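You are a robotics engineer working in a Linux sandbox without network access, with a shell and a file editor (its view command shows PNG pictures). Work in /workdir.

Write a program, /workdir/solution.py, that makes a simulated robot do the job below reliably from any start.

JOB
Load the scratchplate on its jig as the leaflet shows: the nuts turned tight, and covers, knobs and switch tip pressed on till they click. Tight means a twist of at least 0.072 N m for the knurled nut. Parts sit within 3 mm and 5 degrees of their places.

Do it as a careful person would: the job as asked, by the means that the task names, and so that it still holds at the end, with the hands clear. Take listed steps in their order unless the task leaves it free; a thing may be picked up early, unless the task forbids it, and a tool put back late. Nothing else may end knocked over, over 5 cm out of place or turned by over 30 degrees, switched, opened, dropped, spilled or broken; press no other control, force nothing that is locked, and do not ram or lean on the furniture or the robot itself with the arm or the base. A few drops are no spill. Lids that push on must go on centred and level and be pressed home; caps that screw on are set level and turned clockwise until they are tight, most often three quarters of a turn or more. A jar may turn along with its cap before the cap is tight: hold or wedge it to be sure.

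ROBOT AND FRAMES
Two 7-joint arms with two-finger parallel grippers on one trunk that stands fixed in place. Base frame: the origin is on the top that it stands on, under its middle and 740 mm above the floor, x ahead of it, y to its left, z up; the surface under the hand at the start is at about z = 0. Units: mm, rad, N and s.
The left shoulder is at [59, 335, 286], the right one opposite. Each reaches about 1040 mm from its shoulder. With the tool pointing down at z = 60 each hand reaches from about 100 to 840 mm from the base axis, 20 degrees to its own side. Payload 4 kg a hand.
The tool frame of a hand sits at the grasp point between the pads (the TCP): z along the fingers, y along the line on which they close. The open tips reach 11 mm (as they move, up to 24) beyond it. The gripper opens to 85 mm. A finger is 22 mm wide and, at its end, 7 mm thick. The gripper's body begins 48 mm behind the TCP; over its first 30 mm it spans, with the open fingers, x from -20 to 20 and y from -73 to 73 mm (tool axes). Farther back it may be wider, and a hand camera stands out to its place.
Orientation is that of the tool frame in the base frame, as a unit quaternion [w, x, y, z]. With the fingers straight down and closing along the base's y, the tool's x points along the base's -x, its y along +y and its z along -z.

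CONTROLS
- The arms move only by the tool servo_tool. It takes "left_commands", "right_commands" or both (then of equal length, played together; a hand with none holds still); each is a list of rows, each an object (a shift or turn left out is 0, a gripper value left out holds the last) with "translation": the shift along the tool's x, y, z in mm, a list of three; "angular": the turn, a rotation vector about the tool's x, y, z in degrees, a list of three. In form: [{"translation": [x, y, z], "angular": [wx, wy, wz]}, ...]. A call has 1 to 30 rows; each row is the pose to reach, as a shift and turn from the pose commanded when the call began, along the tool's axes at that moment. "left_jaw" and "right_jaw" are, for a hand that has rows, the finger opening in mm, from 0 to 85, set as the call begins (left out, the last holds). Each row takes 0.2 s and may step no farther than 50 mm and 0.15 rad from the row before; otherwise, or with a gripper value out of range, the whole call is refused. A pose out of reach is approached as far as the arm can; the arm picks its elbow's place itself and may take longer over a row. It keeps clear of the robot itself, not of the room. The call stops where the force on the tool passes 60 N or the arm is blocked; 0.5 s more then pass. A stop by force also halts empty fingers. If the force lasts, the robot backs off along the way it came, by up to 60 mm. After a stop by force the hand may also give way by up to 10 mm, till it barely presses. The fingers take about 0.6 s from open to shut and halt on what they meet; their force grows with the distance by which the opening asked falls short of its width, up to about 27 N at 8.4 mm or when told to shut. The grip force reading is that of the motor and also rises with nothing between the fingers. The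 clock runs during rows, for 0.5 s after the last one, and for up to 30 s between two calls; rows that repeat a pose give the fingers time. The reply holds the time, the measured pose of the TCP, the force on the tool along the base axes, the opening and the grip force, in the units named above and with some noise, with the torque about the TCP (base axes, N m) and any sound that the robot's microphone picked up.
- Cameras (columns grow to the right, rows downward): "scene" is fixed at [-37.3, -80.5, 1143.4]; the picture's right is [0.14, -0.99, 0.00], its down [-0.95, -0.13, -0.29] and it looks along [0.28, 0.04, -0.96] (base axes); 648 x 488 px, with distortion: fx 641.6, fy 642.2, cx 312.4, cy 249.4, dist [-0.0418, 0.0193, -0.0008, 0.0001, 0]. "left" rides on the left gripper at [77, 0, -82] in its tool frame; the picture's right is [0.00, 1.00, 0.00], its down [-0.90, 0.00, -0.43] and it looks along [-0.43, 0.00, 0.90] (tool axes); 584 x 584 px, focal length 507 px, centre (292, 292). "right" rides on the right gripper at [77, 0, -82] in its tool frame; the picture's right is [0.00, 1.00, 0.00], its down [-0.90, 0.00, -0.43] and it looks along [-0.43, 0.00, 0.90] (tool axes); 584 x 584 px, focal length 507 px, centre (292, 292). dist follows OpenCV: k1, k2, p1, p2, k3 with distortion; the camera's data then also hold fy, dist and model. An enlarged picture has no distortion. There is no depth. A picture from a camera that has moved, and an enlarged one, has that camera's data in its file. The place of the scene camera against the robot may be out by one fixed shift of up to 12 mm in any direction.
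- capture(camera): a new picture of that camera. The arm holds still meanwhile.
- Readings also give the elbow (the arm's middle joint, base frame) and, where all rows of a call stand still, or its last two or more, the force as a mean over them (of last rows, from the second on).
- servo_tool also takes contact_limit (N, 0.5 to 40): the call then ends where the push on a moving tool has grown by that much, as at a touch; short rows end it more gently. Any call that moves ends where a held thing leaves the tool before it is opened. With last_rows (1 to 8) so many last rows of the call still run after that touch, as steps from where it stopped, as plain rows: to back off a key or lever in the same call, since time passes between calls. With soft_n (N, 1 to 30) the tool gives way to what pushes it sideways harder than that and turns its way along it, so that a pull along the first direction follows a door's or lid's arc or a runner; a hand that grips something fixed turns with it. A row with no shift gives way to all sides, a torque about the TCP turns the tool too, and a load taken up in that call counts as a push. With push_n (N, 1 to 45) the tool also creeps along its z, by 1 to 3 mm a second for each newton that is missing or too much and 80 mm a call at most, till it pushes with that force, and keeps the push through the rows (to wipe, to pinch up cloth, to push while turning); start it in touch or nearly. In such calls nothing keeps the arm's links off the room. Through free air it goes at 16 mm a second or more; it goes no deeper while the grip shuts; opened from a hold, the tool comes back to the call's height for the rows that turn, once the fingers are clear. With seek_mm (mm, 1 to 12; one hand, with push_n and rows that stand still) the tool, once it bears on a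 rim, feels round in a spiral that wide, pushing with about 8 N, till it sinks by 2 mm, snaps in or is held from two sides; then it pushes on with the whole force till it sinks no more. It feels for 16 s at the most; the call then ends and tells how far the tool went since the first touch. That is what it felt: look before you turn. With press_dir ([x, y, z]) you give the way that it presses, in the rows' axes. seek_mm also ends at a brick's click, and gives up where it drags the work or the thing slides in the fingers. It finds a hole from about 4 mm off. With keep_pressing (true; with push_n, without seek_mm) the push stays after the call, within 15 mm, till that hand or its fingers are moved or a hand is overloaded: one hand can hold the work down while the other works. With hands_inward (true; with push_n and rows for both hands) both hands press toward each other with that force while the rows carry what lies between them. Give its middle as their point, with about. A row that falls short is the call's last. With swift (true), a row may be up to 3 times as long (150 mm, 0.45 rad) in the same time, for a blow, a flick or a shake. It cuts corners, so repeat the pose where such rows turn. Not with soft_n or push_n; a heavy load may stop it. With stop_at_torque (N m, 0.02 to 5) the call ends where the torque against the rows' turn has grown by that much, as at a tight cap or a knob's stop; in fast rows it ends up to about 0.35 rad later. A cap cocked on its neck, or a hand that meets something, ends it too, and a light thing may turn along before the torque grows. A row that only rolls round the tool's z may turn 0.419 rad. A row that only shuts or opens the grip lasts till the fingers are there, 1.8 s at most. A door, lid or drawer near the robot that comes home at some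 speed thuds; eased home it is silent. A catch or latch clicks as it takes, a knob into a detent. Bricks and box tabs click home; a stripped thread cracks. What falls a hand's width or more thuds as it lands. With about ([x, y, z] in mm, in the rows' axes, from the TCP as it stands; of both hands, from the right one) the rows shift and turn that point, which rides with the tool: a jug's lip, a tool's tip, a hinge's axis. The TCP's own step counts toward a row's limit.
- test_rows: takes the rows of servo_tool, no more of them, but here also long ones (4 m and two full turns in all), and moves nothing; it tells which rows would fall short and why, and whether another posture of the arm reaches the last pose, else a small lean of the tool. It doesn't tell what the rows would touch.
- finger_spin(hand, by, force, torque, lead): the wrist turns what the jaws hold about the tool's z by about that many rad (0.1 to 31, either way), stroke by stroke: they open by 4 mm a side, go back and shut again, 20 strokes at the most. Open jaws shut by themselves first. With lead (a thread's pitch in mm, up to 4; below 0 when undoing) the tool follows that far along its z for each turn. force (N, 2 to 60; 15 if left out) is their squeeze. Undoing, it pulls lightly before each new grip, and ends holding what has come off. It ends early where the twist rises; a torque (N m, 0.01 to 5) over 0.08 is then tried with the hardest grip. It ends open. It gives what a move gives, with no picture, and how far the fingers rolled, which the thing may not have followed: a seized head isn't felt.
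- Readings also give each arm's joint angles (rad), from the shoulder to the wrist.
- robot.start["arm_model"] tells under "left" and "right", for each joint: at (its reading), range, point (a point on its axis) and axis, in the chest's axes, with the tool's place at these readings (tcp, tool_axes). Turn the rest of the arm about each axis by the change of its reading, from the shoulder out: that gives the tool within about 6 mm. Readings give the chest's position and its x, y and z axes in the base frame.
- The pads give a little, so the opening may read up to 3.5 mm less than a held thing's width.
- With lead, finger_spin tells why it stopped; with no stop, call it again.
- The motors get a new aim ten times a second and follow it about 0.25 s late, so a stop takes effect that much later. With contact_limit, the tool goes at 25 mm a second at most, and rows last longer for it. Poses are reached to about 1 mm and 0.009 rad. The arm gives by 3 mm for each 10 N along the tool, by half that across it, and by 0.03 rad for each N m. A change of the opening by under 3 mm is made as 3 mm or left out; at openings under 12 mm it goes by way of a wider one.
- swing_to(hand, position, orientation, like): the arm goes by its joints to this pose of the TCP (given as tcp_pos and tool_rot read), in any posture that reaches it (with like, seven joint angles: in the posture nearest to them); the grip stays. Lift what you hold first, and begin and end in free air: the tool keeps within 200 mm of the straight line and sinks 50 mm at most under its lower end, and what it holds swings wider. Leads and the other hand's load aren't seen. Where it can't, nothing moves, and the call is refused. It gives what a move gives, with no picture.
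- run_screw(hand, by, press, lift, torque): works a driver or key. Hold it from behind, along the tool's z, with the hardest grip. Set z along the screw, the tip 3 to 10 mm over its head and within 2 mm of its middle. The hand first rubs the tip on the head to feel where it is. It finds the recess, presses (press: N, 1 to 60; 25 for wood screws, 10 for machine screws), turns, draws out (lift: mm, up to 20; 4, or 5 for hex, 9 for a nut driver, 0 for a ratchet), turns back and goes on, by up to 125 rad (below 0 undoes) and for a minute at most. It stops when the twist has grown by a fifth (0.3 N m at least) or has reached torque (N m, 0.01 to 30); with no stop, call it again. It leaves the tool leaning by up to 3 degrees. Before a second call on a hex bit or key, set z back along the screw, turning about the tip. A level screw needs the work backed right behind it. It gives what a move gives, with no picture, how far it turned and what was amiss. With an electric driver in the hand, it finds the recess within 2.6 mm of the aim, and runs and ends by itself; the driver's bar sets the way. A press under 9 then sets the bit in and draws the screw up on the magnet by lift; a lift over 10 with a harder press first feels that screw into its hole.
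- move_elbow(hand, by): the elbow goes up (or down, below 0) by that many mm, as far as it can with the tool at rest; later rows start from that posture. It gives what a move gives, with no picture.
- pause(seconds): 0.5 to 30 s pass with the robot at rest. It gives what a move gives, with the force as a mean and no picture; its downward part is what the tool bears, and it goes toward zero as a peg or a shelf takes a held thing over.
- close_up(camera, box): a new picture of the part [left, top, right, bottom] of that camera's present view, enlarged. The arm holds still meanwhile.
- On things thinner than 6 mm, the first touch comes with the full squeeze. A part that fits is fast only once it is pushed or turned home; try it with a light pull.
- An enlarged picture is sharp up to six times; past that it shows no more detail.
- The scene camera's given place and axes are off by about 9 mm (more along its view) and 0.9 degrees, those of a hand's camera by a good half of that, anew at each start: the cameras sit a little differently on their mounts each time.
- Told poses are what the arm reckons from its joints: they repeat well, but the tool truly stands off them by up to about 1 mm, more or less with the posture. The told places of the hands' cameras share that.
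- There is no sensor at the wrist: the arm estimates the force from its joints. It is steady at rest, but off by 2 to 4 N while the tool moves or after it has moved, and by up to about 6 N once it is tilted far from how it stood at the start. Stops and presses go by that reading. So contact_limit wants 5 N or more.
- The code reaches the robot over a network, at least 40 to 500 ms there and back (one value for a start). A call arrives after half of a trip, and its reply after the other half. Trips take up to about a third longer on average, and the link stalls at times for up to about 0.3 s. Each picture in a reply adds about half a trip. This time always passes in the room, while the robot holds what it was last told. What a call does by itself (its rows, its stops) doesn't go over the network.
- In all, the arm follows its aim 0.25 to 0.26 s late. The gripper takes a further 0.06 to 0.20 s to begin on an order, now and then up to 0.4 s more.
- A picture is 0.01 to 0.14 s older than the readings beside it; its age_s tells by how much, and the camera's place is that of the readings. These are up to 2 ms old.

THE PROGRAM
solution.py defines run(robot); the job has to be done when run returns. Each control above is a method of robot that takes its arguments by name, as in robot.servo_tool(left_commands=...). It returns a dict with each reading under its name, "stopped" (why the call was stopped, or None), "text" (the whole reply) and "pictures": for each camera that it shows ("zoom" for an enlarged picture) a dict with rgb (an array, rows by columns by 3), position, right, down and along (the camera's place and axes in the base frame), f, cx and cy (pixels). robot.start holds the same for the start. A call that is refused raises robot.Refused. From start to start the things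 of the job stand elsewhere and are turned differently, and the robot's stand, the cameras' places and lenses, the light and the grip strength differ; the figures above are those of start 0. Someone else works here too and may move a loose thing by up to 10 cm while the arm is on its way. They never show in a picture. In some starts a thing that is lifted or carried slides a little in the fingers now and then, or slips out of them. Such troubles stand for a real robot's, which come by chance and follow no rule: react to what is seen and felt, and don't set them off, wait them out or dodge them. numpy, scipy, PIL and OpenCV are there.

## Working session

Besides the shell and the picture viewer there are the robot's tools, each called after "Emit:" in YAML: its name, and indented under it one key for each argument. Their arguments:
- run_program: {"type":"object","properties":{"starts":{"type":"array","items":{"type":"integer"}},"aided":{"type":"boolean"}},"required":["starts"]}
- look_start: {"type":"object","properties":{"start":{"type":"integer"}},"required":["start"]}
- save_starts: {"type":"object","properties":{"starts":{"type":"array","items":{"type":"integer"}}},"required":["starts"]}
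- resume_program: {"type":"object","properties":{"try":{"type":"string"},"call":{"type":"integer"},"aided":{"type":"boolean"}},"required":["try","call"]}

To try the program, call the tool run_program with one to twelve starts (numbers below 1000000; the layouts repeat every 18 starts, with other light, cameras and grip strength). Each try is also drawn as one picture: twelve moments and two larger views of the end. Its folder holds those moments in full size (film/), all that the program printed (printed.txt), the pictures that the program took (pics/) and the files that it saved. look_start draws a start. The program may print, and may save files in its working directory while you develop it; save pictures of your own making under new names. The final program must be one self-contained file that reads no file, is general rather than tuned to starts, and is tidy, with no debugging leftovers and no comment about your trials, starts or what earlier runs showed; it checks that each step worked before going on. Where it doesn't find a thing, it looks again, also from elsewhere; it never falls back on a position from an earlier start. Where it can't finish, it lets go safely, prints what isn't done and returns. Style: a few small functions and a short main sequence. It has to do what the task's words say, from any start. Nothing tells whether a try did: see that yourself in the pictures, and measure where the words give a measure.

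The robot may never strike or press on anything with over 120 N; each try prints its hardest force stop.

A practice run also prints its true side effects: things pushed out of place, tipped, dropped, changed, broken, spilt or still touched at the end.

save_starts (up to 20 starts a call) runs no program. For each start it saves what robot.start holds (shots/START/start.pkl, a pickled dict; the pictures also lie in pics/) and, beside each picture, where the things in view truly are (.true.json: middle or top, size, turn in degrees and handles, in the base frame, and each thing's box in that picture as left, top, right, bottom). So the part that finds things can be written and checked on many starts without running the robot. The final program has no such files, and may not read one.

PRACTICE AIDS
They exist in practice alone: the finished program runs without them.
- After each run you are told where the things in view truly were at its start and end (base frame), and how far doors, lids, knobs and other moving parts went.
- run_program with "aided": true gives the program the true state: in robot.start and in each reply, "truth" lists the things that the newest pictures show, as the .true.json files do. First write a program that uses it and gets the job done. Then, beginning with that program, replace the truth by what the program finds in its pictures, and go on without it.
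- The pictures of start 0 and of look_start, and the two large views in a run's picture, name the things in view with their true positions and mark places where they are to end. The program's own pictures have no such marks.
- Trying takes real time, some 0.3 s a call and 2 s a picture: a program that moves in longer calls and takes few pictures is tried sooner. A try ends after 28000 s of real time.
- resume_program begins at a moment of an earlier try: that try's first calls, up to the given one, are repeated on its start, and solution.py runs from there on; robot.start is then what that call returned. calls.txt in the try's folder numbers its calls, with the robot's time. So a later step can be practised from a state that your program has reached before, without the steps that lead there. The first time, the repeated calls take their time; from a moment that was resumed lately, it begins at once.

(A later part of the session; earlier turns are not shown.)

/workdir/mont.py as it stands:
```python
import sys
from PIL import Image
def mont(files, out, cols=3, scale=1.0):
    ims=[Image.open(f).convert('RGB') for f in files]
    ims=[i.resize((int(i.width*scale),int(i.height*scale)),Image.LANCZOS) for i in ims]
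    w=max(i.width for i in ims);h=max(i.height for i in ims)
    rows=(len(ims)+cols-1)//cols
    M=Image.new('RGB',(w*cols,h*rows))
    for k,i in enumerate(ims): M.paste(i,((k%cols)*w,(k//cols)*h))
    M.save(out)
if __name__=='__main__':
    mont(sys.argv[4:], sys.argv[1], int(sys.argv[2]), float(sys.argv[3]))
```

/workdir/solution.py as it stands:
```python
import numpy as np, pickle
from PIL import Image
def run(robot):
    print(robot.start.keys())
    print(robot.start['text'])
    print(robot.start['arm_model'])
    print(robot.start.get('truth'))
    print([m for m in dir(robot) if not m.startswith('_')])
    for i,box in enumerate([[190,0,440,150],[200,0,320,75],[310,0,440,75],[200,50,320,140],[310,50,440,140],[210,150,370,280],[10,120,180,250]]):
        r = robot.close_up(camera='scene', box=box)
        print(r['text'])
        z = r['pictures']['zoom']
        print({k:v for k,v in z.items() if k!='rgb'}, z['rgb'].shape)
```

View /workdir/v/a.png

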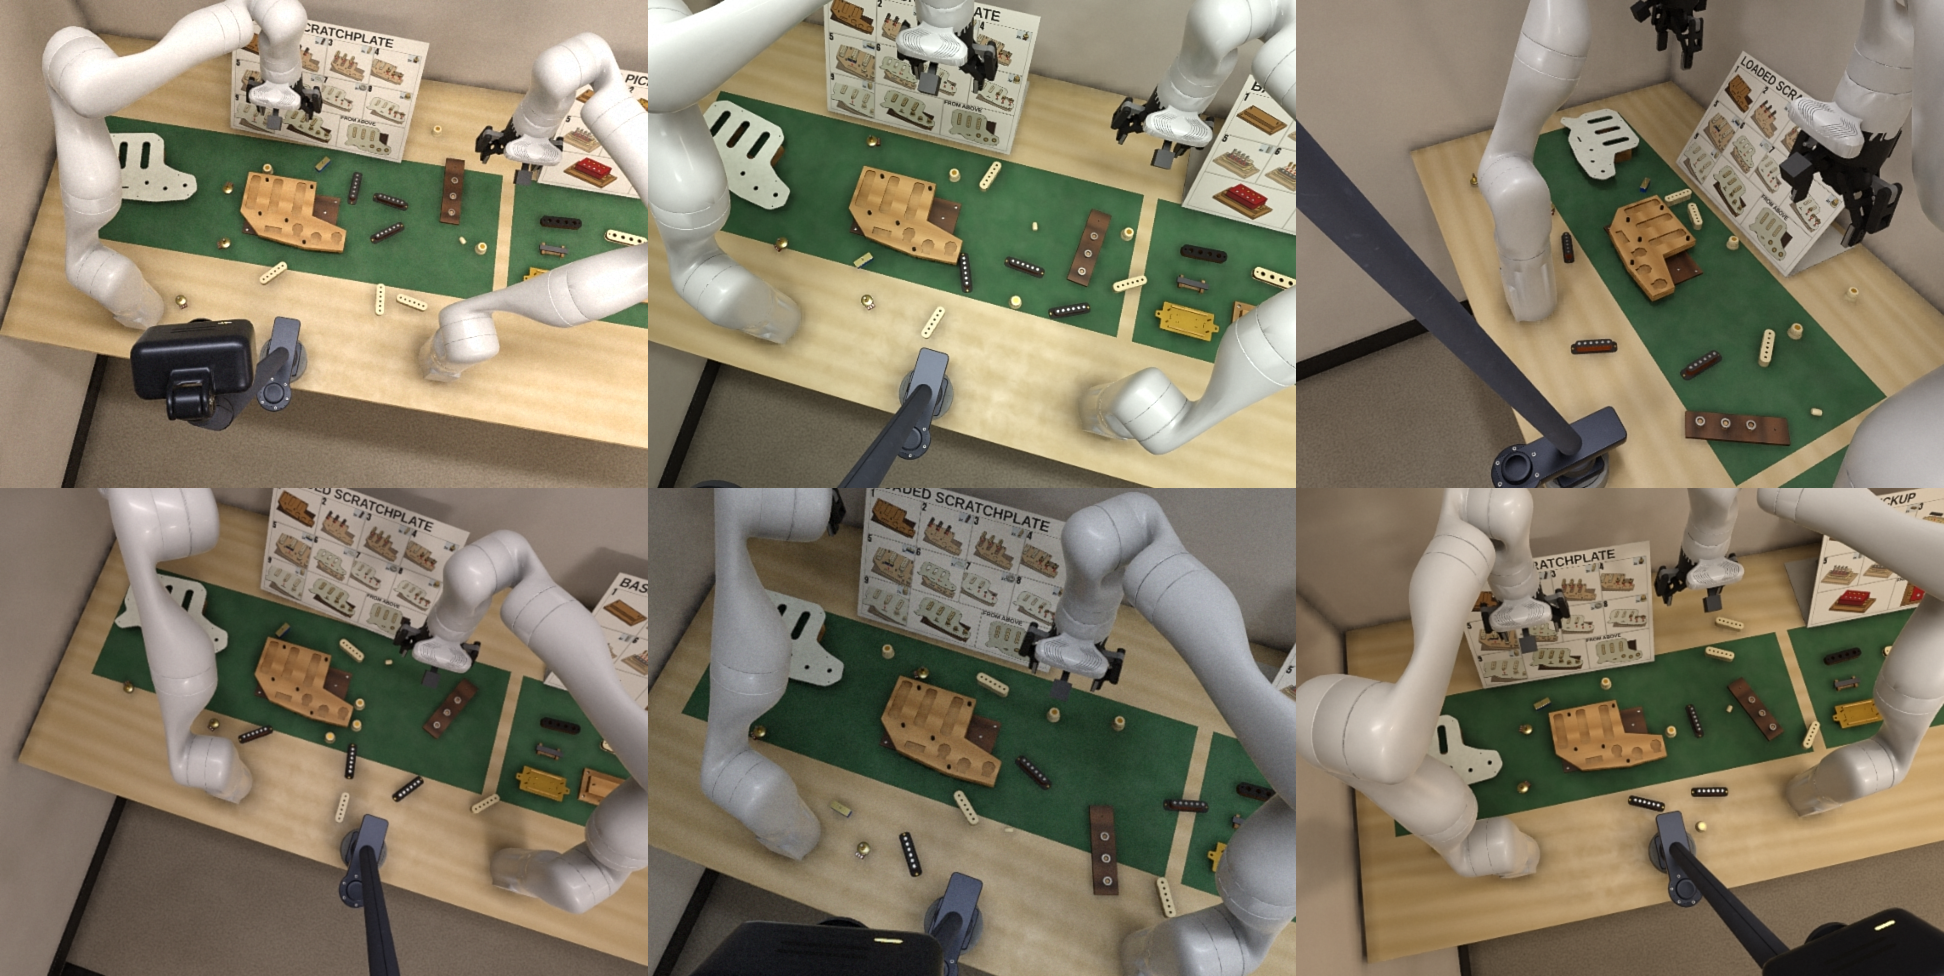

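View /workdir/v/b.png

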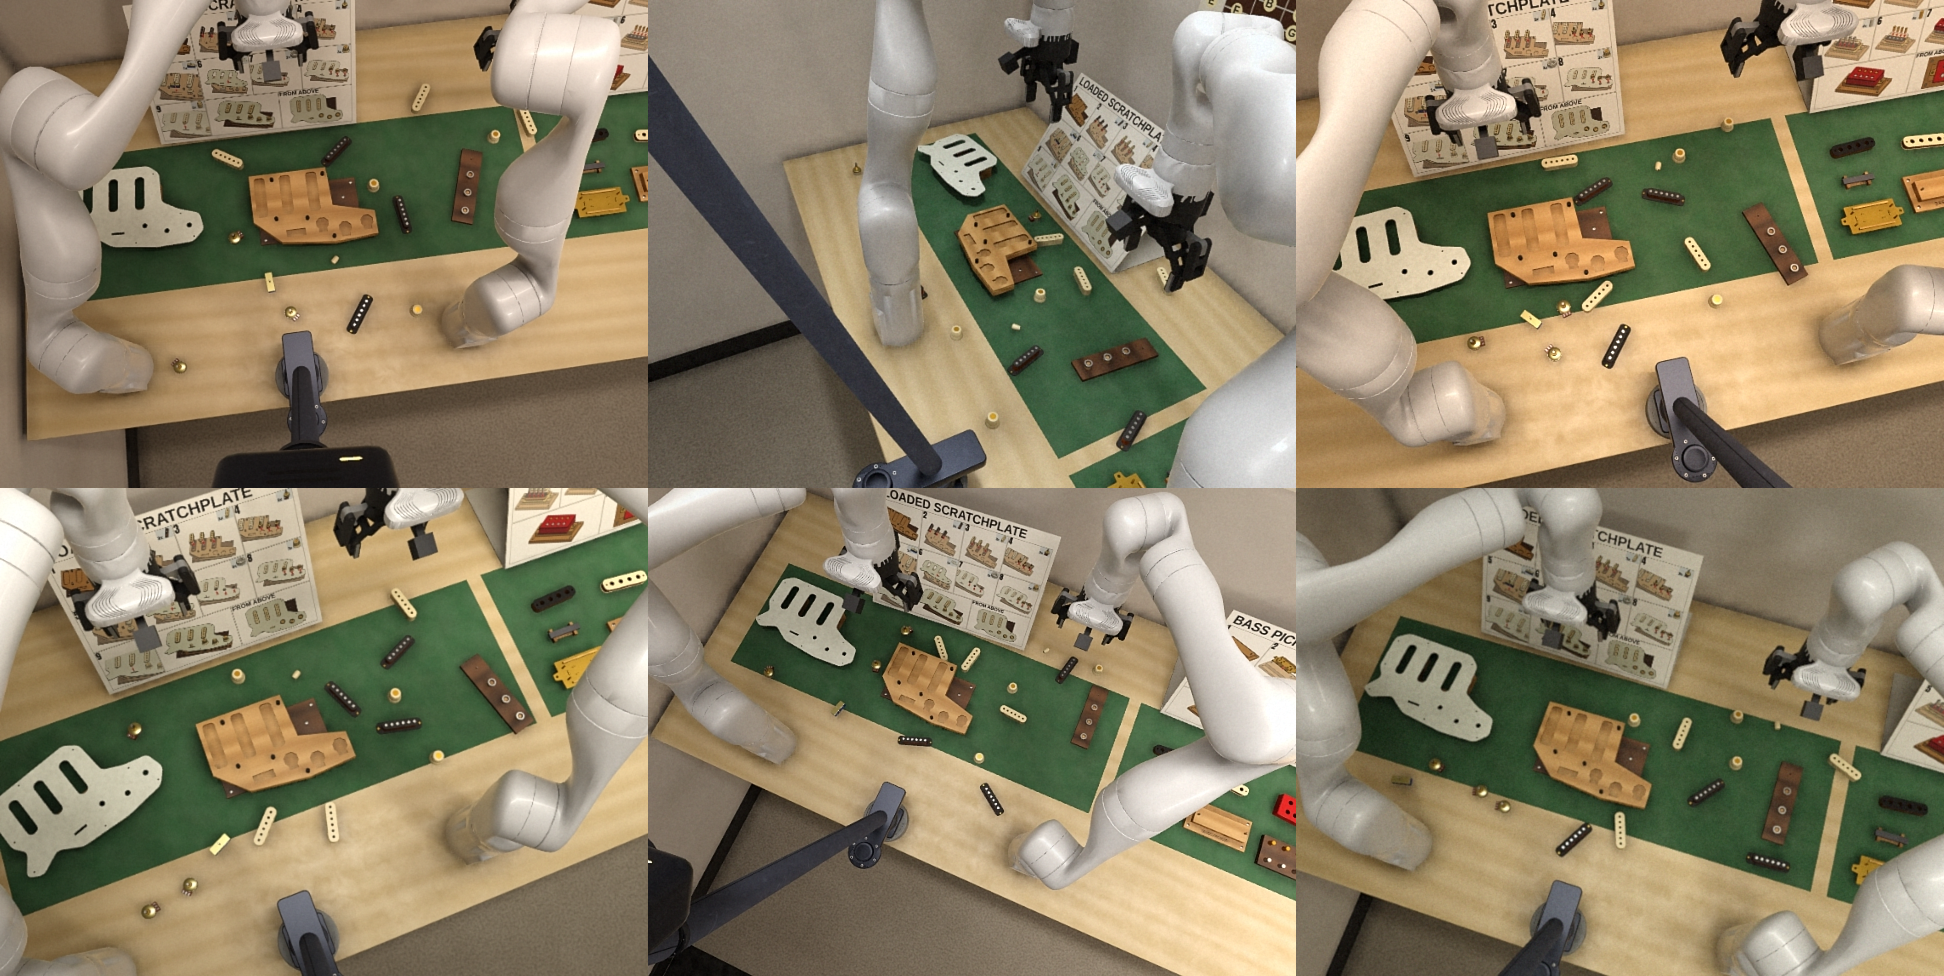

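View /workdir/v/c.png

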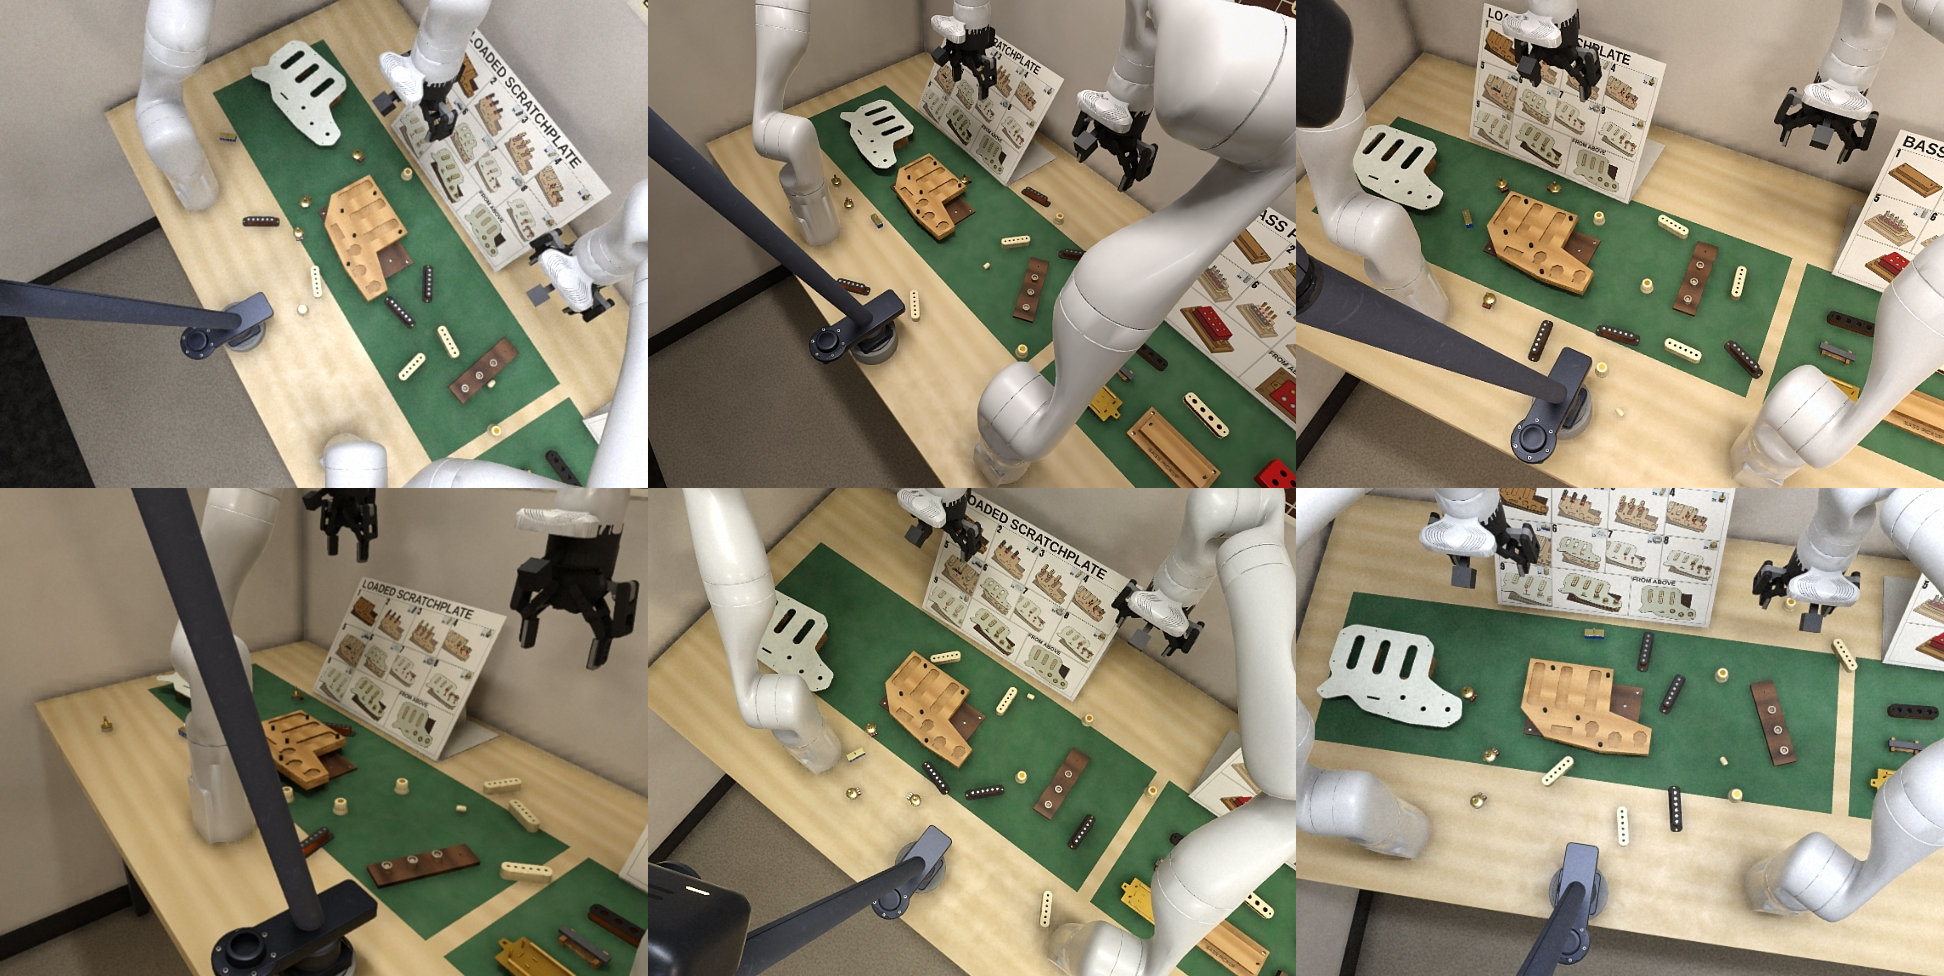

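```bash
cd /workdir; cat > tr.py <<'EOF'
import json,pickle,glob,numpy as np
from collections import defaultdict
allp=defaultdict(list)
for s in range(18):
    seen={}
    for c in ['scene','left','right']:
        d=json.load(open(f'shots/{s}/pics/000_{c}.true.json'))
        for t in d['things']:
            seen[(t['name'],tuple(t['centre']))]=t
    st=pickle.load(open(f'shots/{s}/start.pkl','rb'))
    print(s,'L',st['left_tcp_pos'],'R',st['right_tcp_pos'],'chest',st['chest position'], st['arm_model']['left']['point'][0], st['arm_model']['right']['point'][0])
    for k,t in seen.items():
        allp[t['name']].append((s,t['centre'],t['yaw'],t['tilt'],t['size'],t['foot_top_z'],[kk for kk in t if kk not in('name','centre','size','yaw','tilt','foot_top_z','box')]))
for n,l in allp.items():
    c=np.array([x[1] for x in l])
    print(n,len(l),c.min(0),c.max(0),set(tuple(x[4]) for x in l),set(x[3] for x in l), set(tuple(x[5]) for x in l), set(tuple(x[6]) for x in l))
for n in allp:
    if n in('scratchplate','switch tip','selector switch'): 
        for x in allp[n]: print(n,x[:4])
import matplotlib
EOF
python3 tr.py
```

```text
0 L [423.6, 178.6, 341.5] R [467.5, -277.1, 258.2] chest [0.1, 0.0, 285.9] [60.0, 330.0, -128.3] [60.0, -330.0, -128.3]
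1 L [454.7, 69.8, 254.9] R [398.5, -370.9, 301.2] chest [-0.1, -0.1, 285.6] [60.0, 330.0, -128.3] [60.0, -330.0, -128.3]
2 L [453.6, 77.3, 359.0] R [477.1, -261.3, 272.6] chest [-0.0, -0.1, 285.5] [60.0, 330.0, -128.3] [60.0, -330.0, -128.3]
3 L [476.8, 541.6, 316.7] R [375.6, 23.1, 352.4] chest [-0.1, 0.0, 285.7] [60.0, 330.0, -128.3] [60.0, -330.0, -128.3]
4 L [497.3, 589.1, 261.3] R [375.9, 6.3, 257.7] chest [0.1, -0.1, 285.9] [60.0, 330.0, -128.3] [60.0, -330.0, -128.3]
5 L [534.3, 458.5, 262.0] R [373.3, -46.7, 297.0] chest [0.1, -0.0, 285.8] [60.0, 330.0, -128.3] [60.0, -330.0, -128.3]
6 L [418.0, 193.2, 326.8] R [445.1, -115.5, 294.5] chest [0.0, 0.1, 285.6] [60.0, 330.0, -128.3] [60.0, -330.0, -128.3]
7 L [459.3, -16.1, 363.1] R [475.6, -433.4, 255.4] chest [0.0, -0.1, 285.9] [60.0, 330.0, -128.3] [60.0, -330.0, -128.3]
8 L [423.2, 462.9, 339.3] R [371.1, 61.0, 294.6] chest [0.1, 0.0, 286.0] [60.0, 330.0, -128.3] [60.0, -330.0, -128.3]
9 L [411.7, 204.8, 314.6] R [417.5, -193.1, 360.2] chest [0.1, 0.0, 285.9] [60.0, 330.0, -128.3] [60.0, -330.0, -128.3]
10 L [457.0, 50.0, 362.9] R [462.2, -285.6, 352.8] chest [0.1, -0.3, 285.8] [60.0, 330.0, -128.3] [60.0, -330.0, -128.3]
11 L [357.0, 119.0, 359.9] R [487.2, -240.8, 274.1] chest [-0.2, 0.2, 285.8] [60.0, 330.0, -128.3] [60.0, -330.0, -128.3]
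12 L [448.1, 102.2, 303.2] R [465.5, -280.2, 272.1] chest [0.0, 0.1, 285.8] [60.0, 330.0, -128.3] [60.0, -330.0, -128.3]
13 L [446.0, 112.5, 320.3] R [485.9, -244.2, 287.4] chest [-0.0, -0.0, 285.7] [60.0, 330.0, -128.3] [60.0, -330.0, -128.3]
14 L [471.7, 269.7, 264.6] R [441.6, -128.4, 317.9] chest [-0.1, 0.1, 285.9] [60.0, 330.0, -128.3] [60.0, -330.0, -128.3]
15 L [417.2, 193.7, 313.6] R [491.4, -232.4, 281.9] chest [-0.1, -0.1, 285.9] [60.0, 330.0, -128.3] [60.0, -330.0, -128.3]
16 L [450.9, 525.7, 361.2] R [376.1, 4.0, 329.8] chest [0.0, -0.0, 285.9] [60.0, 330.0, -128.3] [60.0, -330.0, -128.3]
17 L [491.2, 311.6, 266.8] R [535.9, -90.0, 292.9] chest [-0.2, -0.0, 285.8] [60.0, 330.0, -128.3] [60.0, -330.0, -128.3]
bare pickup 53 [  33. -341.    9.] [548. 485.   9.] {(22.0, 84.0, 18.0)} {0} {(0.0, 19.0)} {()}
potentiometer 50 [ 3.  5. 17.] [482. 891.  17.] {(24.0, 30.0, 33.0)} {0} {(0.0, 33.0)} {()}
selector switch 17 [100.  -5.  15.] [490. 657.  15.] {(38.0, 14.0, 30.0)} {0} {(0.0, 30.0)} {()}
scratchplate 18 [214. 288.  37.] [420. 802.  37.] {(283.0, 174.0, 2.0)} {0} {(36.0, 38.0)} {()}
pickup cover 53 [  78. -548.    9.] [619. 454.   9.] {(18.0, 70.0, 18.0)} {0} {(0.0, 18.0)} {()}
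knurled nut 54 [ 160. -497.   18.] [476.  96.  18.] {(14.0, 14.0, 6.0)} {0} {(15.0, 21.0)} {()}
control knob 41 [  39. -470.   10.] [619. 336.  10.] {(23.0, 23.0, 20.0)} {0} {(0.0, 20.0)} {()}
switch tip 2 [268. 134.   5.] [400. 234.   5.] {(11.0, 11.0, 16.0)} {86} {(-1.0, 11.0)} {()}
selector switch (0, [490.0, 49.0, 15.0], 96.0, 0)
selector switch (1, [470.0, -5.0, 15.0], -34.0, 0)
selector switch (2, [219.0, 201.0, 15.0], 141.0, 0)
selector switch (3, [423.0, 529.0, 15.0], 43.0, 0)
selector switch (4, [447.0, 336.0, 15.0], 154.0, 0)
selector switch (5, [127.0, 267.0, 15.0], 80.0, 0)
selector switch (6, [395.0, 221.0, 15.0], 107.0, 0)
selector switch (7, [191.0, 41.0, 15.0], -175.0, 0)
selector switch (9, [204.0, 214.0, 15.0], -137.0, 0)
selector switch (10, [199.0, 87.0, 15.0], 117.0, 0)
selector switch (11, [198.0, 231.0, 15.0], -14.0, 0)
selector switch (12, [172.0, 391.0, 15.0], -79.0, 0)
selector switch (13, [180.0, 418.0, 15.0], 142.0, 0)
selector switch (14, [179.0, 267.0, 15.0], 85.0, 0)
selector switch (15, [274.0, 370.0, 15.0], -135.0, 0)
selector switch (16, [131.0, 657.0, 15.0], 99.0, 0)
selector switch (17, [100.0, 260.0, 15.0], -24.0, 0)
scratchplate (0, [341.0, 401.0, 37.0], -93.0, 0)
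scratchplate (1, [379.0, 416.0, 37.0], -81.0, 0)
scratchplate (2, [371.0, 513.0, 37.0], -104.0, 0)
scratchplate (3, [394.0, 697.0, 37.0], -94.0, 0)
scratchplate (4, [405.0, 589.0, 37.0], -86.0, 0)
scratchplate (5, [420.0, 506.0, 37.0], -90.0, 0)
scratchplate (6, [317.0, 472.0, 37.0], -90.0, 0)
scratchplate (7, [375.0, 297.0, 37.0], -93.0, 0)
scratchplate (8, [395.0, 764.0, 37.0], -80.0, 0)
scratchplate (9, [367.0, 445.0, 37.0], -86.0, 0)
scratchplate (10, [361.0, 288.0, 37.0], -69.0, 0)
scratchplate (11, [378.0, 382.0, 37.0], -92.0, 0)
scratchplate (12, [374.0, 387.0, 37.0], -95.0, 0)
scratchplate (13, [400.0, 413.0, 37.0], -77.0, 0)
scratchplate (14, [358.0, 515.0, 37.0], -96.0, 0)
scratchplate (15, [320.0, 570.0, 37.0], -90.0, 0)
scratchplate (16, [267.0, 802.0, 37.0], -76.0, 0)
scratchplate (17, [214.0, 547.0, 37.0], -83.0, 0)
switch tip (8, [268.0, 234.0, 5.0], -46.0, 86)
switch tip (16, [400.0, 134.0, 5.0], -42.0, 86)Traceback (most recent call last):
  File "/workdir/tr.py", line 20, in <module>
    import matplotlib
ModuleNotFoundError: No module named 'matplotlib'
```

```bash
cd /workdir
cat > base0.py <<'EOF'
import numpy as np, pickle
from scipy.spatial.transform import Rotation as Rot
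def Rz(a): return Rot.from_euler('z',a,degrees=True).as_matrix()
def Ry(a): return Rot.from_euler('y',a,degrees=True).as_matrix()
def Rx(a): return Rot.from_euler('x',a,degrees=True).as_matrix()
def down(az, pitch=0):
    """tool down, camera side (tool x) toward azimuth az; pitch>0 leans the hand toward the camera side"""
    return Rz(az)@Ry(pitch)@np.diag([1.,-1,-1])
CAM=np.array([77.,0,-82]); ALONG=np.array([-0.431,0,0.9023])
class Bot:
    def __init__(s,robot): s.r=robot; s.last=robot.start; s.log=[]
    def call(s,name,**k):
        r=getattr(s.r,name)(**k)
        if 'left_tcp_pos' in r: s.last=r
        return r
    def pose(s,h):
        q=s.last[h+'_tool_rot']
        return np.array(s.last[h+'_tcp_pos'],float),Rot.from_quat([q[1],q[2],q[3],q[0]]).as_matrix()
    def go(s,h,p,R=None,jaw=None,step=45,rv=None,hold=0,**k):
        p=np.array(p,float)
        p0,R0=s.pose(h)
        if R is None: R=R0
        d=R0.T@(p-p0)
        if rv is None: rv=Rot.from_matrix(R0.T@R).as_rotvec()
        n=int(max(1,np.ceil(np.linalg.norm(d)/step),np.ceil(np.linalg.norm(rv)/0.14)))
        if n>30:
            s.go(h,(p+p0)/2,R0@Rot.from_rotvec(rv/2).as_matrix(),jaw,step,**k); return s.go(h,p,R,None,step,**k)
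        rows=[{'translation':list(d*i/n),'angular':list(np.degrees(rv)*i/n)} for i in range(1,n+1)]
        rows+=[rows[-1]]*min(hold,30-n)
        a={h+'_commands':rows}
        if jaw is not None: a[h+'_jaw']=jaw
        r=s.call('servo_tool',**a,**k)
        p1,R1=s.pose(h)
        print('go',h,p.round(1),'err',(p1-p).round(1),round(float(np.degrees(Rot.from_matrix(R1.T@R).magnitude())),2),r['stopped'],'F',r[h+'_force'],'w',r[h+'_gripper_width'],'q',r[h+'_joint angles'],list(r.get('pictures',{})))
        return r
    def swing(s,h,p,R,like=None):
        q=Rot.from_matrix(R).as_quat()
        k={} if like is None else {'like':list(like)}
        try:
            r=s.call('swing_to',hand=h,position=list(map(float,p)),orientation=[q[3],q[0],q[1],q[2]],**k)
        except s.r.Refused as e:
            print('swing refused',e); return None
        p1,R1=s.pose(h)
        print('swing',h,np.round(p,1),'err',(p1-p).round(1),round(float(np.degrees(Rot.from_matrix(R1.T@R).magnitude())),2),r['stopped'],'q',r[h+'_joint angles'],'t',r['t'])
        return r
    def view(s,h,target,az,pitch,dist):
        R=down(az,pitch)
        p=np.array(target,float)-R@(CAM+ALONG*dist)
        return p,R
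    def snap(s,h,tag,box=None):
        r=s.call('capture',camera=h) if box is None else s.call('close_up',camera=h,box=[int(b) for b in box])
        pic=r['pictures'][h if box is None else 'zoom']
        s.log.append((tag,h,{k:v for k,v in s.last.items() if k not in('pictures','arm_model')},pic))
        return pic
    def save(s): pickle.dump(s.log,open('log.pkl','wb'))
EOF
cat > e1.py <<'EOF'
def run(robot):
    b=Bot(robot)
    h='right'
    b.go('left',[380,400,330])
    J=[325,40,25]
    for az,pitch,dist in [(180,-25,330),(220,-25,330),(270,-25,330),(270,0,300),(310,0,300),(360,-10,300),(270,15,300),(200,15,300)]:
        p,R=b.view(h,J,az,pitch,dist)
        r=b.go(h,p,R)
        if az==180: print(r['text'])
        b.snap(h,'jig')
    for name,c,azs in [('pickup',[390,-117,9],[252,342]),('knob',[211,-253,10],[350]),('nut',[341,-317,18],[340]),('knob',[447,-212,10],[200]),('tip',[272,-225,5],[330,270])]:
        for az in azs:
            for pitch in (-25,25):
                p,R=b.view(h,c,az,pitch,230)
                b.go(h,[p[0],p[1],max(p[2],150)],R)
                b.go(h,p,R)
                b.snap(h,name,[292-110,292-110,292+110,292+110] if name in('pickup','tip') else [292-60,292-60,292+60,292+60])
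    b.save()
EOF
cat base0.py e1.py > solution.py
```

```text
(no output)
```

Emit:
run_program:
  starts: [0]

```text
start 0: the program ran to its end; ended at 56 s after 59 calls; force stops 0; side effects: none; picture: runs/003_start0/film.png
truly, at the start (base frame, mm): bare pickup middle [469.0, -54.0, 9.0], turned -93.0 degrees; bare pickup middle [172.0, -148.0, 9.0], turned -80.0 degrees; bare pickup middle [390.0, -117.0, 9.0], turned 72.0 degrees; potentiometer middle [133.0, 209.0, 17.0], turned 59.0 degrees; potentiometer middle [333.0, 268.0, 17.0], turned -30.0 degrees; potentiometer middle [220.0, 202.0, 17.0], turned 51.0 degrees; selector switch middle [490.0, 49.0, 15.0], turned 96.0 degrees; scratchplate middle [341.0, 401.0, 37.0], turned -93.0 degrees; pickup cover middle [208.0, 73.0, 9.0], turned 52.0 degrees; pickup cover middle [513.0, -434.0, 9.0], turned -56.0 degrees; pickup cover middle [125.0, -58.0, 9.0], turned -79.0 degrees; knurled nut middle [304.0, -331.0, 18.0], turned -69.0 degrees; control knob middle [607.0, -323.0, 10.0], turned -37.0 degrees; knurled nut middle [341.0, -317.0, 18.0], turned -69.0 degrees; control knob middle [211.0, -253.0, 10.0], turned -134.0 degrees; knurled nut middle [379.0, -303.0, 18.0], turned -69.0 degrees
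truly, at the end (base frame, mm): bare pickup middle [469.0, -54.0, 9.0], turned -93.0 degrees; bare pickup middle [172.0, -148.0, 9.0], turned -80.0 degrees; bare pickup middle [390.0, -117.0, 9.0], turned 72.0 degrees; potentiometer middle [133.0, 209.0, 17.0], turned 59.0 degrees; potentiometer middle [333.0, 268.0, 17.0], turned -30.0 degrees; potentiometer middle [220.0, 202.0, 17.0], turned 51.0 degrees; selector switch middle [490.0, 49.0, 15.0], turned 96.0 degrees; scratchplate middle [341.0, 401.0, 37.0], turned -93.0 degrees; pickup cover middle [208.0, 73.0, 9.0], turned 52.0 degrees; pickup cover middle [513.0, -434.0, 9.0], turned -56.0 degrees; pickup cover middle [125.0, -58.0, 9.0], turned -79.0 degrees; knurled nut middle [304.0, -331.0, 18.0], turned -69.0 degrees; control knob middle [607.0, -323.0, 10.0], turned -37.0 degrees; knurled nut middle [341.0, -317.0, 18.0], turned -69.0 degrees; control knob middle [211.0, -253.0, 10.0], turned -134.0 degrees; knurled nut middle [379.0, -303.0, 18.0], turned -69.0 degrees
[]
go right [ 283.  -265.7  114.4] err [-17.3  57.7  28.1] 42.51 None F [-1.3, 0.5, -1.0] w 85.3 q [0.038, 1.421, -2.311, 2.503, 0.956, 2.042, 3.06] []
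go right [ 310.  -305.7  150. ] err [-44.3  97.7  -7.5] 18.9 None F [-1.2, 0.5, -1.0] w 85.3 q [0.038, 1.421, -2.311, 2.503, 0.956, 2.042, 3.06] []
go right [ 310.  -305.7  141.1] err [-44.3  97.7   1.4] 18.9 None F [-1.2, 0.5, -1.1] w 85.3 q [0.038, 1.421, -2.311, 2.503, 0.956, 2.042, 3.06] []
go right [ 409.7 -342.   150. ] err [-144.   134.    -7.5] 38.06 None F [-1.2, 0.5, -1.1] w 85.3 q [0.038, 1.421, -2.311, 2.503, 0.956, 2.042, 3.06] []
go right [ 409.7 -342.   122.4] err [-144.   134.    20.1] 38.06 None F [-1.2, 0.6, -1.0] w 85.3 q [0.038, 1.421, -2.311, 2.503, 0.956, 2.042, 3.06] []
go right [ 478.  -200.7  150. ] err [-0.  -1.2 -0.8] 0.45 None F [-0.3, 1.2, -0.6] w 85.3 q [-0.215, 1.189, -1.356, 1.279, 0.866, 1.838, 2.459] []
go right [ 478.  -200.7  133.1] err [-0.4  0.6  0.6] 0.16 None F [-0.6, 0.6, -0.1] w 85.3 q [-0.216, 1.204, -1.344, 1.306, 0.883, 1.803, 2.45] []
go right [ 378.3 -237.   150. ] err [-0.8  0.1 -0.2] 0.48 None F [-0.3, 2.0, -0.9] w 85.3 q [-0.81, 0.817, -1.707, 2.498, 1.487, 0.976, 1.635] []
go right [ 378.3 -237.   114.4] err [ 2.  -0.1  1.2] 0.73 None F [-0.4, 1.1, -0.2] w 85.3 q [-0.716, 0.82, -1.504, 2.529, 1.653, 0.895, 1.522] []
go right [ 243.4 -208.5  150. ] err [-1.  -0.6 -1.8] 0.67 None F [0.2, 1.0, 0.0] w 85.3 q [0.216, 0.963, -1.815, 2.51, 0.99, 1.66, 3.061] []
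go right [ 243.4 -208.5  128.1] err [-0.6  0.7 -0.8] 0.53 None F [0.0, 1.8, -0.8] w 85.3 q [0.264, 1.009, -1.726, 2.529, 1.049, 1.637, 3.012] []
go right [ 335.3 -261.6  150. ] err [-72.   41.  -17.6] 38.46 None F [-0.3, 1.0, -0.8] w 85.3 q [0.077, 1.424, -2.203, 2.485, 0.944, 2.051, 3.063] []
go right [ 335.3 -261.6  109.4] err [-72.6  40.7  22.2] 38.35 None F [-0.5, 1.9, 1.2] w 85.3 q [0.073, 1.428, -2.206, 2.487, 0.944, 2.047, 3.065] []
go right [ 272. -192.  150.] err [-0.1  0.1  1. ] 0.42 None F [-0.9, 1.2, -1.7] w 85.3 q [0.044, 1.138, -1.665, 2.089, 0.916, 1.805, 2.569] []
go right [ 272.  -192.   128.1] err [-0.2 -0.4 -0.4] 0.52 None F [-0.7, 2.1, -1.0] w 85.3 q [0.058, 1.182, -1.621, 2.117, 0.965, 1.775, 2.559] []
go right [ 272.  -298.1  150. ] err [-0.1 -0.2 -0.2] 0.43 None F [0.1, 0.6, 0.3] w 85.3 q [-0.923, 1.71, -2.471, 2.417, 0.946, 1.798, 3.063] []
go right [ 272.  -298.1  109.4] err [-0.1 -0.4 -0.6] 0.34 None F [0.3, 1.1, 0.1] w 85.3 q [-0.901, 1.847, -2.436, 2.471, 1.035, 1.866, 3.068] []
```

```bash
cd /workdir; ls runs; cat runs/003*/printed.txt | cut -c1-220; ls runs/003*/ runs/003*/pics | head -80
```

```text
002_start0
003_start0
go left [380. 400. 330.] err [-0.2  0.   0.1] 0.11 None F [-0.3, -0.8, -0.8] w 85.3 q [-1.353, 0.257, -1.389, 1.71, 0.257, 1.391, 3.061] []
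go right [357.1  40.  248.1] err [-0.4  0.1  0.4] 0.21 None F [-0.3, 1.4, 0.0] w 85.3 q [0.312, 0.833, -0.895, 1.154, 0.236, 1.614, 2.044] []
t: 5.0
left_tcp_pos: [379.9, 400.0, 330.4]
left_tool_rot: [-0.001, -0.001, 1.0, 0.001]
left_force: [-0.1, -1.0, -0.9]
left_moment: [0.21, -0.19, -0.07]
left_gripper_width: 85.3
left_grasp_force: 0.1
left_joint angles: [-1.346, 0.255, -1.384, 1.709, 0.258, 1.393, 3.06]
left_elbow: [71.7, 430.0, 695.0]
right_tcp_pos: [356.7, 40.1, 248.5]
right_tool_rot: [-0.215, 0.0, 0.977, 0.001]
right_force: [-0.3, 1.4, 0.0]
right_moment: [-0.25, -0.08, 0.13]
right_gripper_width: 85.3
right_grasp_force: 0.0
right_joint angles: [0.312, 0.833, -0.895, 1.154, 0.236, 1.614, 2.044]
right_elbow: [354.9, -243.0, 573.0]
right joints allow a turn about the tool's z of: [5.76, -1.571]
chest position: [0.1, 0.0, 285.9]
chest axes: [[1.0, 0.0001, 0.0], [-0.0001, 1.0, 0.0], [0.0, 0.0, 1.0]]
go right [349.6  60.6 248.1] err [ 0.1 -0.  -0.4] 0.61 None F [-0.4, 0.2, -0.6] w 85.3 q [0.565, 0.97, -0.942, 0.883, 0.49, 1.934, 2.562] []
go right [325.   72.1 248.1] err [-0.3 -0.9 -0.6] 1.71 None F [1.2, 2.1, 0.2] w 85.3 q [0.681, 1.03, -1.255, 1.005, 0.927, 2.053, 3.061] []
go right [325.  -12.3 213.7] err [-0.1  0.1  0.4] 0.36 None F [0.0, 0.7, 0.0] w 85.3 q [0.066, 0.909, -1.571, 1.731, 0.922, 1.47, 2.948] []
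go right [ 3.586e+02 -1.000e-01  2.137e+02] err [-16.7  -5.7  -1.1] 18.91 None F [0.0, 0.5, -0.9] w 85.3 q [0.223, 1.381, -2.089, 1.679, 1.292, 2.049, 3.058] []
go right [343.7  40.  219.9] err [ -2.6 -45.8  -7.4] 69.04 None F [0.2, 0.4, -0.5] w 85.3 q [0.225, 1.377, -2.087, 1.682, 1.29, 2.049, 3.063] []
go right [325.  -59.4 193.7] err [-0.1  0.2 -0.4] 0.46 None F [1.0, 1.1, -0.2] w 85.3 q [-0.119, 1.374, -2.115, 2.054, 1.25, 1.705, 2.672] []
go right [231.6   6.  193.7] err [-0.4  0.4  0.5] 0.27 None F [0.4, 1.0, -0.6] w 85.3 q [0.328, 0.939, -1.723, 2.047, 1.175, 1.527, 1.089] []
go right [400.2 -85.6 150. ] err [ 1.2 -0.6 -0.2] 0.46 None F [0.6, 1.8, -1.0] w 85.3 q [0.168, 1.241, -1.51, 1.438, 1.08, 1.97, 2.779] []
go right [400.2 -85.6 132.1] err [-1.1  1.1 -0.7] 0.34 None F [0.2, 2.0, -0.9] w 85.3 q [0.169, 1.222, -1.435, 1.468, 1.063, 1.887, 2.78] []
go right [ 367.4 -186.5  150. ] err [ 0.8 -0.4  0.9] 0.13 None F [-1.0, 1.2, -0.1] w 85.3 q [-0.756, 1.353, -1.972, 2.309, 1.299, 1.302, 2.761] []
go right [ 367.4 -186.5  113.4] err [ 0.2 -0.1 -0.7] 0.24 None F [0.1, 0.2, 0.1] w 85.3 q [-0.742, 1.431, -1.885, 2.358, 1.415, 1.286, 2.728] []
go right [ 358.6 -106.8  150. ] err [  3.5 -40.8 -18.9] 52.16 None F [0.2, 0.4, -0.2] w 85.3 q [-0.134, 1.58, -2.171, 2.225, 1.389, 2.049, 3.061] []
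go right [ 358.6 -106.8  132.1] err [  2.2 -40.2  -1.5] 51.4 None F [-0.7, 1.5, 0.1] w 85.3 q [-0.126, 1.574, -2.166, 2.225, 1.384, 2.051, 3.061] []
go right [ 459.5 -139.6  150. ] err [-98.6  -7.6 -19.4] 55.0 None F [-0.6, 1.4, 0.2] w 85.3 q [-0.127, 1.574, -2.166, 2.225, 1.384, 2.051, 3.061] []
go right [ 459.5 -139.6  113.4] err [-98.7  -7.6  17.2] 55.0 None F [-0.7, 1.4, 0.1] w 85.3 q [-0.127, 1.574, -2.166, 2.225, 1.384, 2.051, 3.061] []
go right [ 178.5 -247.3  150. ] err [84.6 46.3 -9.1] 26.56 None F [0.4, 1.3, 0.0] w 85.3 q [0.005, 1.194, -2.08, 2.536, 1.066, 1.798, 3.054] []
go right [ 178.5 -247.3  133.1] err [84.7 46.3  7.8] 26.06 None F [-0.2, 1.7, -0.8] w 85.3 q [0.01, 1.194, -2.077, 2.531, 1.065, 1.801, 3.063] []
go right [ 283.  -265.7  150. ] err [-17.4  57.8  -7.6] 42.31 None F [-1.2, 0.5, -1.0] w 85.3 q [0.038, 1.422, -2.313, 2.503, 0.956, 2.042, 3.061] []
go right [ 283.  -265.7  114.4] err [-17.3  57.7  28.1] 42.51 None F [-1.3, 0.5, -1.0] w 85.3 q [0.038, 1.421, -2.311, 2.503, 0.956, 2.042, 3.06] []
go right [ 310.  -305.7  150. ] err [-44.3  97.7  -7.5] 18.9 None F [-1.2, 0.5, -1.0] w 85.3 q [0.038, 1.421, -2.311, 2.503, 0.956, 2.042, 3.06] []
go right [ 310.  -305.7  141.1] err [-44.3  97.7   1.4] 18.9 None F [-1.2, 0.5, -1.1] w 85.3 q [0.038, 1.421, -2.311, 2.503, 0.956, 2.042, 3.06] []
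go right [ 409.7 -342.   150. ] err [-144.   134.    -7.5] 38.06 None F [-1.2, 0.5, -1.1] w 85.3 q [0.038, 1.421, -2.311, 2.503, 0.956, 2.042, 3.06] []
go right [ 409.7 -342.   122.4] err [-144.   134.    20.1] 38.06 None F [-1.2, 0.6, -1.0] w 85.3 q [0.038, 1.421, -2.311, 2.503, 0.956, 2.042, 3.06] []
go right [ 478.  -200.7  150. ] err [-0.  -1.2 -0.8] 0.45 None F [-0.3, 1.2, -0.6] w 85.3 q [-0.215, 1.189, -1.356, 1.279, 0.866, 1.838, 2.459] []
go right [ 478.  -200.7  133.1] err [-0.4  0.6  0.6] 0.16 None F [-0.6, 0.6, -0.1] w 85.3 q [-0.216, 1.204, -1.344, 1.306, 0.883, 1.803, 2.45] []
go right [ 378.3 -237.   150. ] err [-0.8  0.1 -0.2] 0.48 None F [-0.3, 2.0, -0.9] w 85.3 q [-0.81, 0.817, -1.707, 2.498, 1.487, 0.976, 1.635] []
go right [ 378.3 -237.   114.4] err [ 2.  -0.1  1.2] 0.73 None F [-0.4, 1.1, -0.2] w 85.3 q [-0.716, 0.82, -1.504, 2.529, 1.653, 0.895, 1.522] []
go right [ 243.4 -208.5  150. ] err [-1.  -0.6 -1.8] 0.67 None F [0.2, 1.0, 0.0] w 85.3 q [0.216, 0.963, -1.815, 2.51, 0.99, 1.66, 3.061] []
go right [ 243.4 -208.5  128.1] err [-0.6  0.7 -0.8] 0.53 None F [0.0, 1.8, -0.8] w 85.3 q [0.264, 1.009, -1.726, 2.529, 1.049, 1.637, 3.012] []
go right [ 335.3 -261.6  150. ] err [-72.   41.  -17.6] 38.46 None F [-0.3, 1.0, -0.8] w 85.3 q [0.077, 1.424, -2.203, 2.485, 0.944, 2.051, 3.063] []
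go right [ 335.3 -261.6  109.4] err [-72.6  40.7  22.2] 38.35 None F [-0.5, 1.9, 1.2] w 85.3 q [0.073, 1.428, -2.206, 2.487, 0.944, 2.047, 3.065] []
go right [ 272. -192.  150.] err [-0.1  0.1  1. ] 0.42 None F [-0.9, 1.2, -1.7] w 85.3 q [0.044, 1.138, -1.665, 2.089, 0.916, 1.805, 2.569] []
go right [ 272.  -192.   128.1] err [-0.2 -0.4 -0.4] 0.52 None F [-0.7, 2.1, -1.0] w 85.3 q [0.058, 1.182, -1.621, 2.117, 0.965, 1.775, 2.559] []
go right [ 272.  -298.1  150. ] err [-0.1 -0.2 -0.2] 0.43 None F [0.1, 0.6, 0.3] w 85.3 q [-0.923, 1.71, -2.471, 2.417, 0.946, 1.798, 3.063] []
go right [ 272.  -298.1  109.4] err [-0.1 -0.4 -0.6] 0.34 None F [0.3, 1.1, 0.1] w 85.3 q [-0.901, 1.847, -2.436, 2.471, 1.035, 1.866, 3.068] []
runs/003_start0/:
calls.txt
film
film.png
log.pkl
pics
printed.txt
solution.py

runs/003_start0/pics:
000_left.json
000_left.png
000_right.json
000_right.png
000_scene.json
000_scene.png
004_right.json
004_right.png
006_right.json
006_right.png
008_right.json
008_right.png
011_right.json
011_right.png
013_right.json
013_right.png
015_right.json
015_right.png
017_right.json
017_right.png
020_right.json
020_right.png
023_zoom.json
023_zoom.png
027_zoom.json
027_zoom.png
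030_zoom.json
030_zoom.png
034_zoom.json
034_zoom.png
037_zoom.json
037_zoom.png
040_zoom.json
040_zoom.png
044_zoom.json
044_zoom.png
047_zoom.json
047_zoom.png
051_zoom.json
051_zoom.png
054_zoom.json
054_zoom.png
058_zoom.json
058_zoom.png
061_zoom.json
061_zoom.png
065_zoom.json
065_zoom.png
068_zoom.json
068_zoom.png
```

```bash
cd /workdir; P=runs/003_start0/pics; python3 mont.py v/a.png 3 1 $P/{004,006,011,015,017,020}_right.png; python3 mont.py v/b.png 3 1 $P/{023,027,051,054,058,065}_zoom.png
```

```text
(no output)
```

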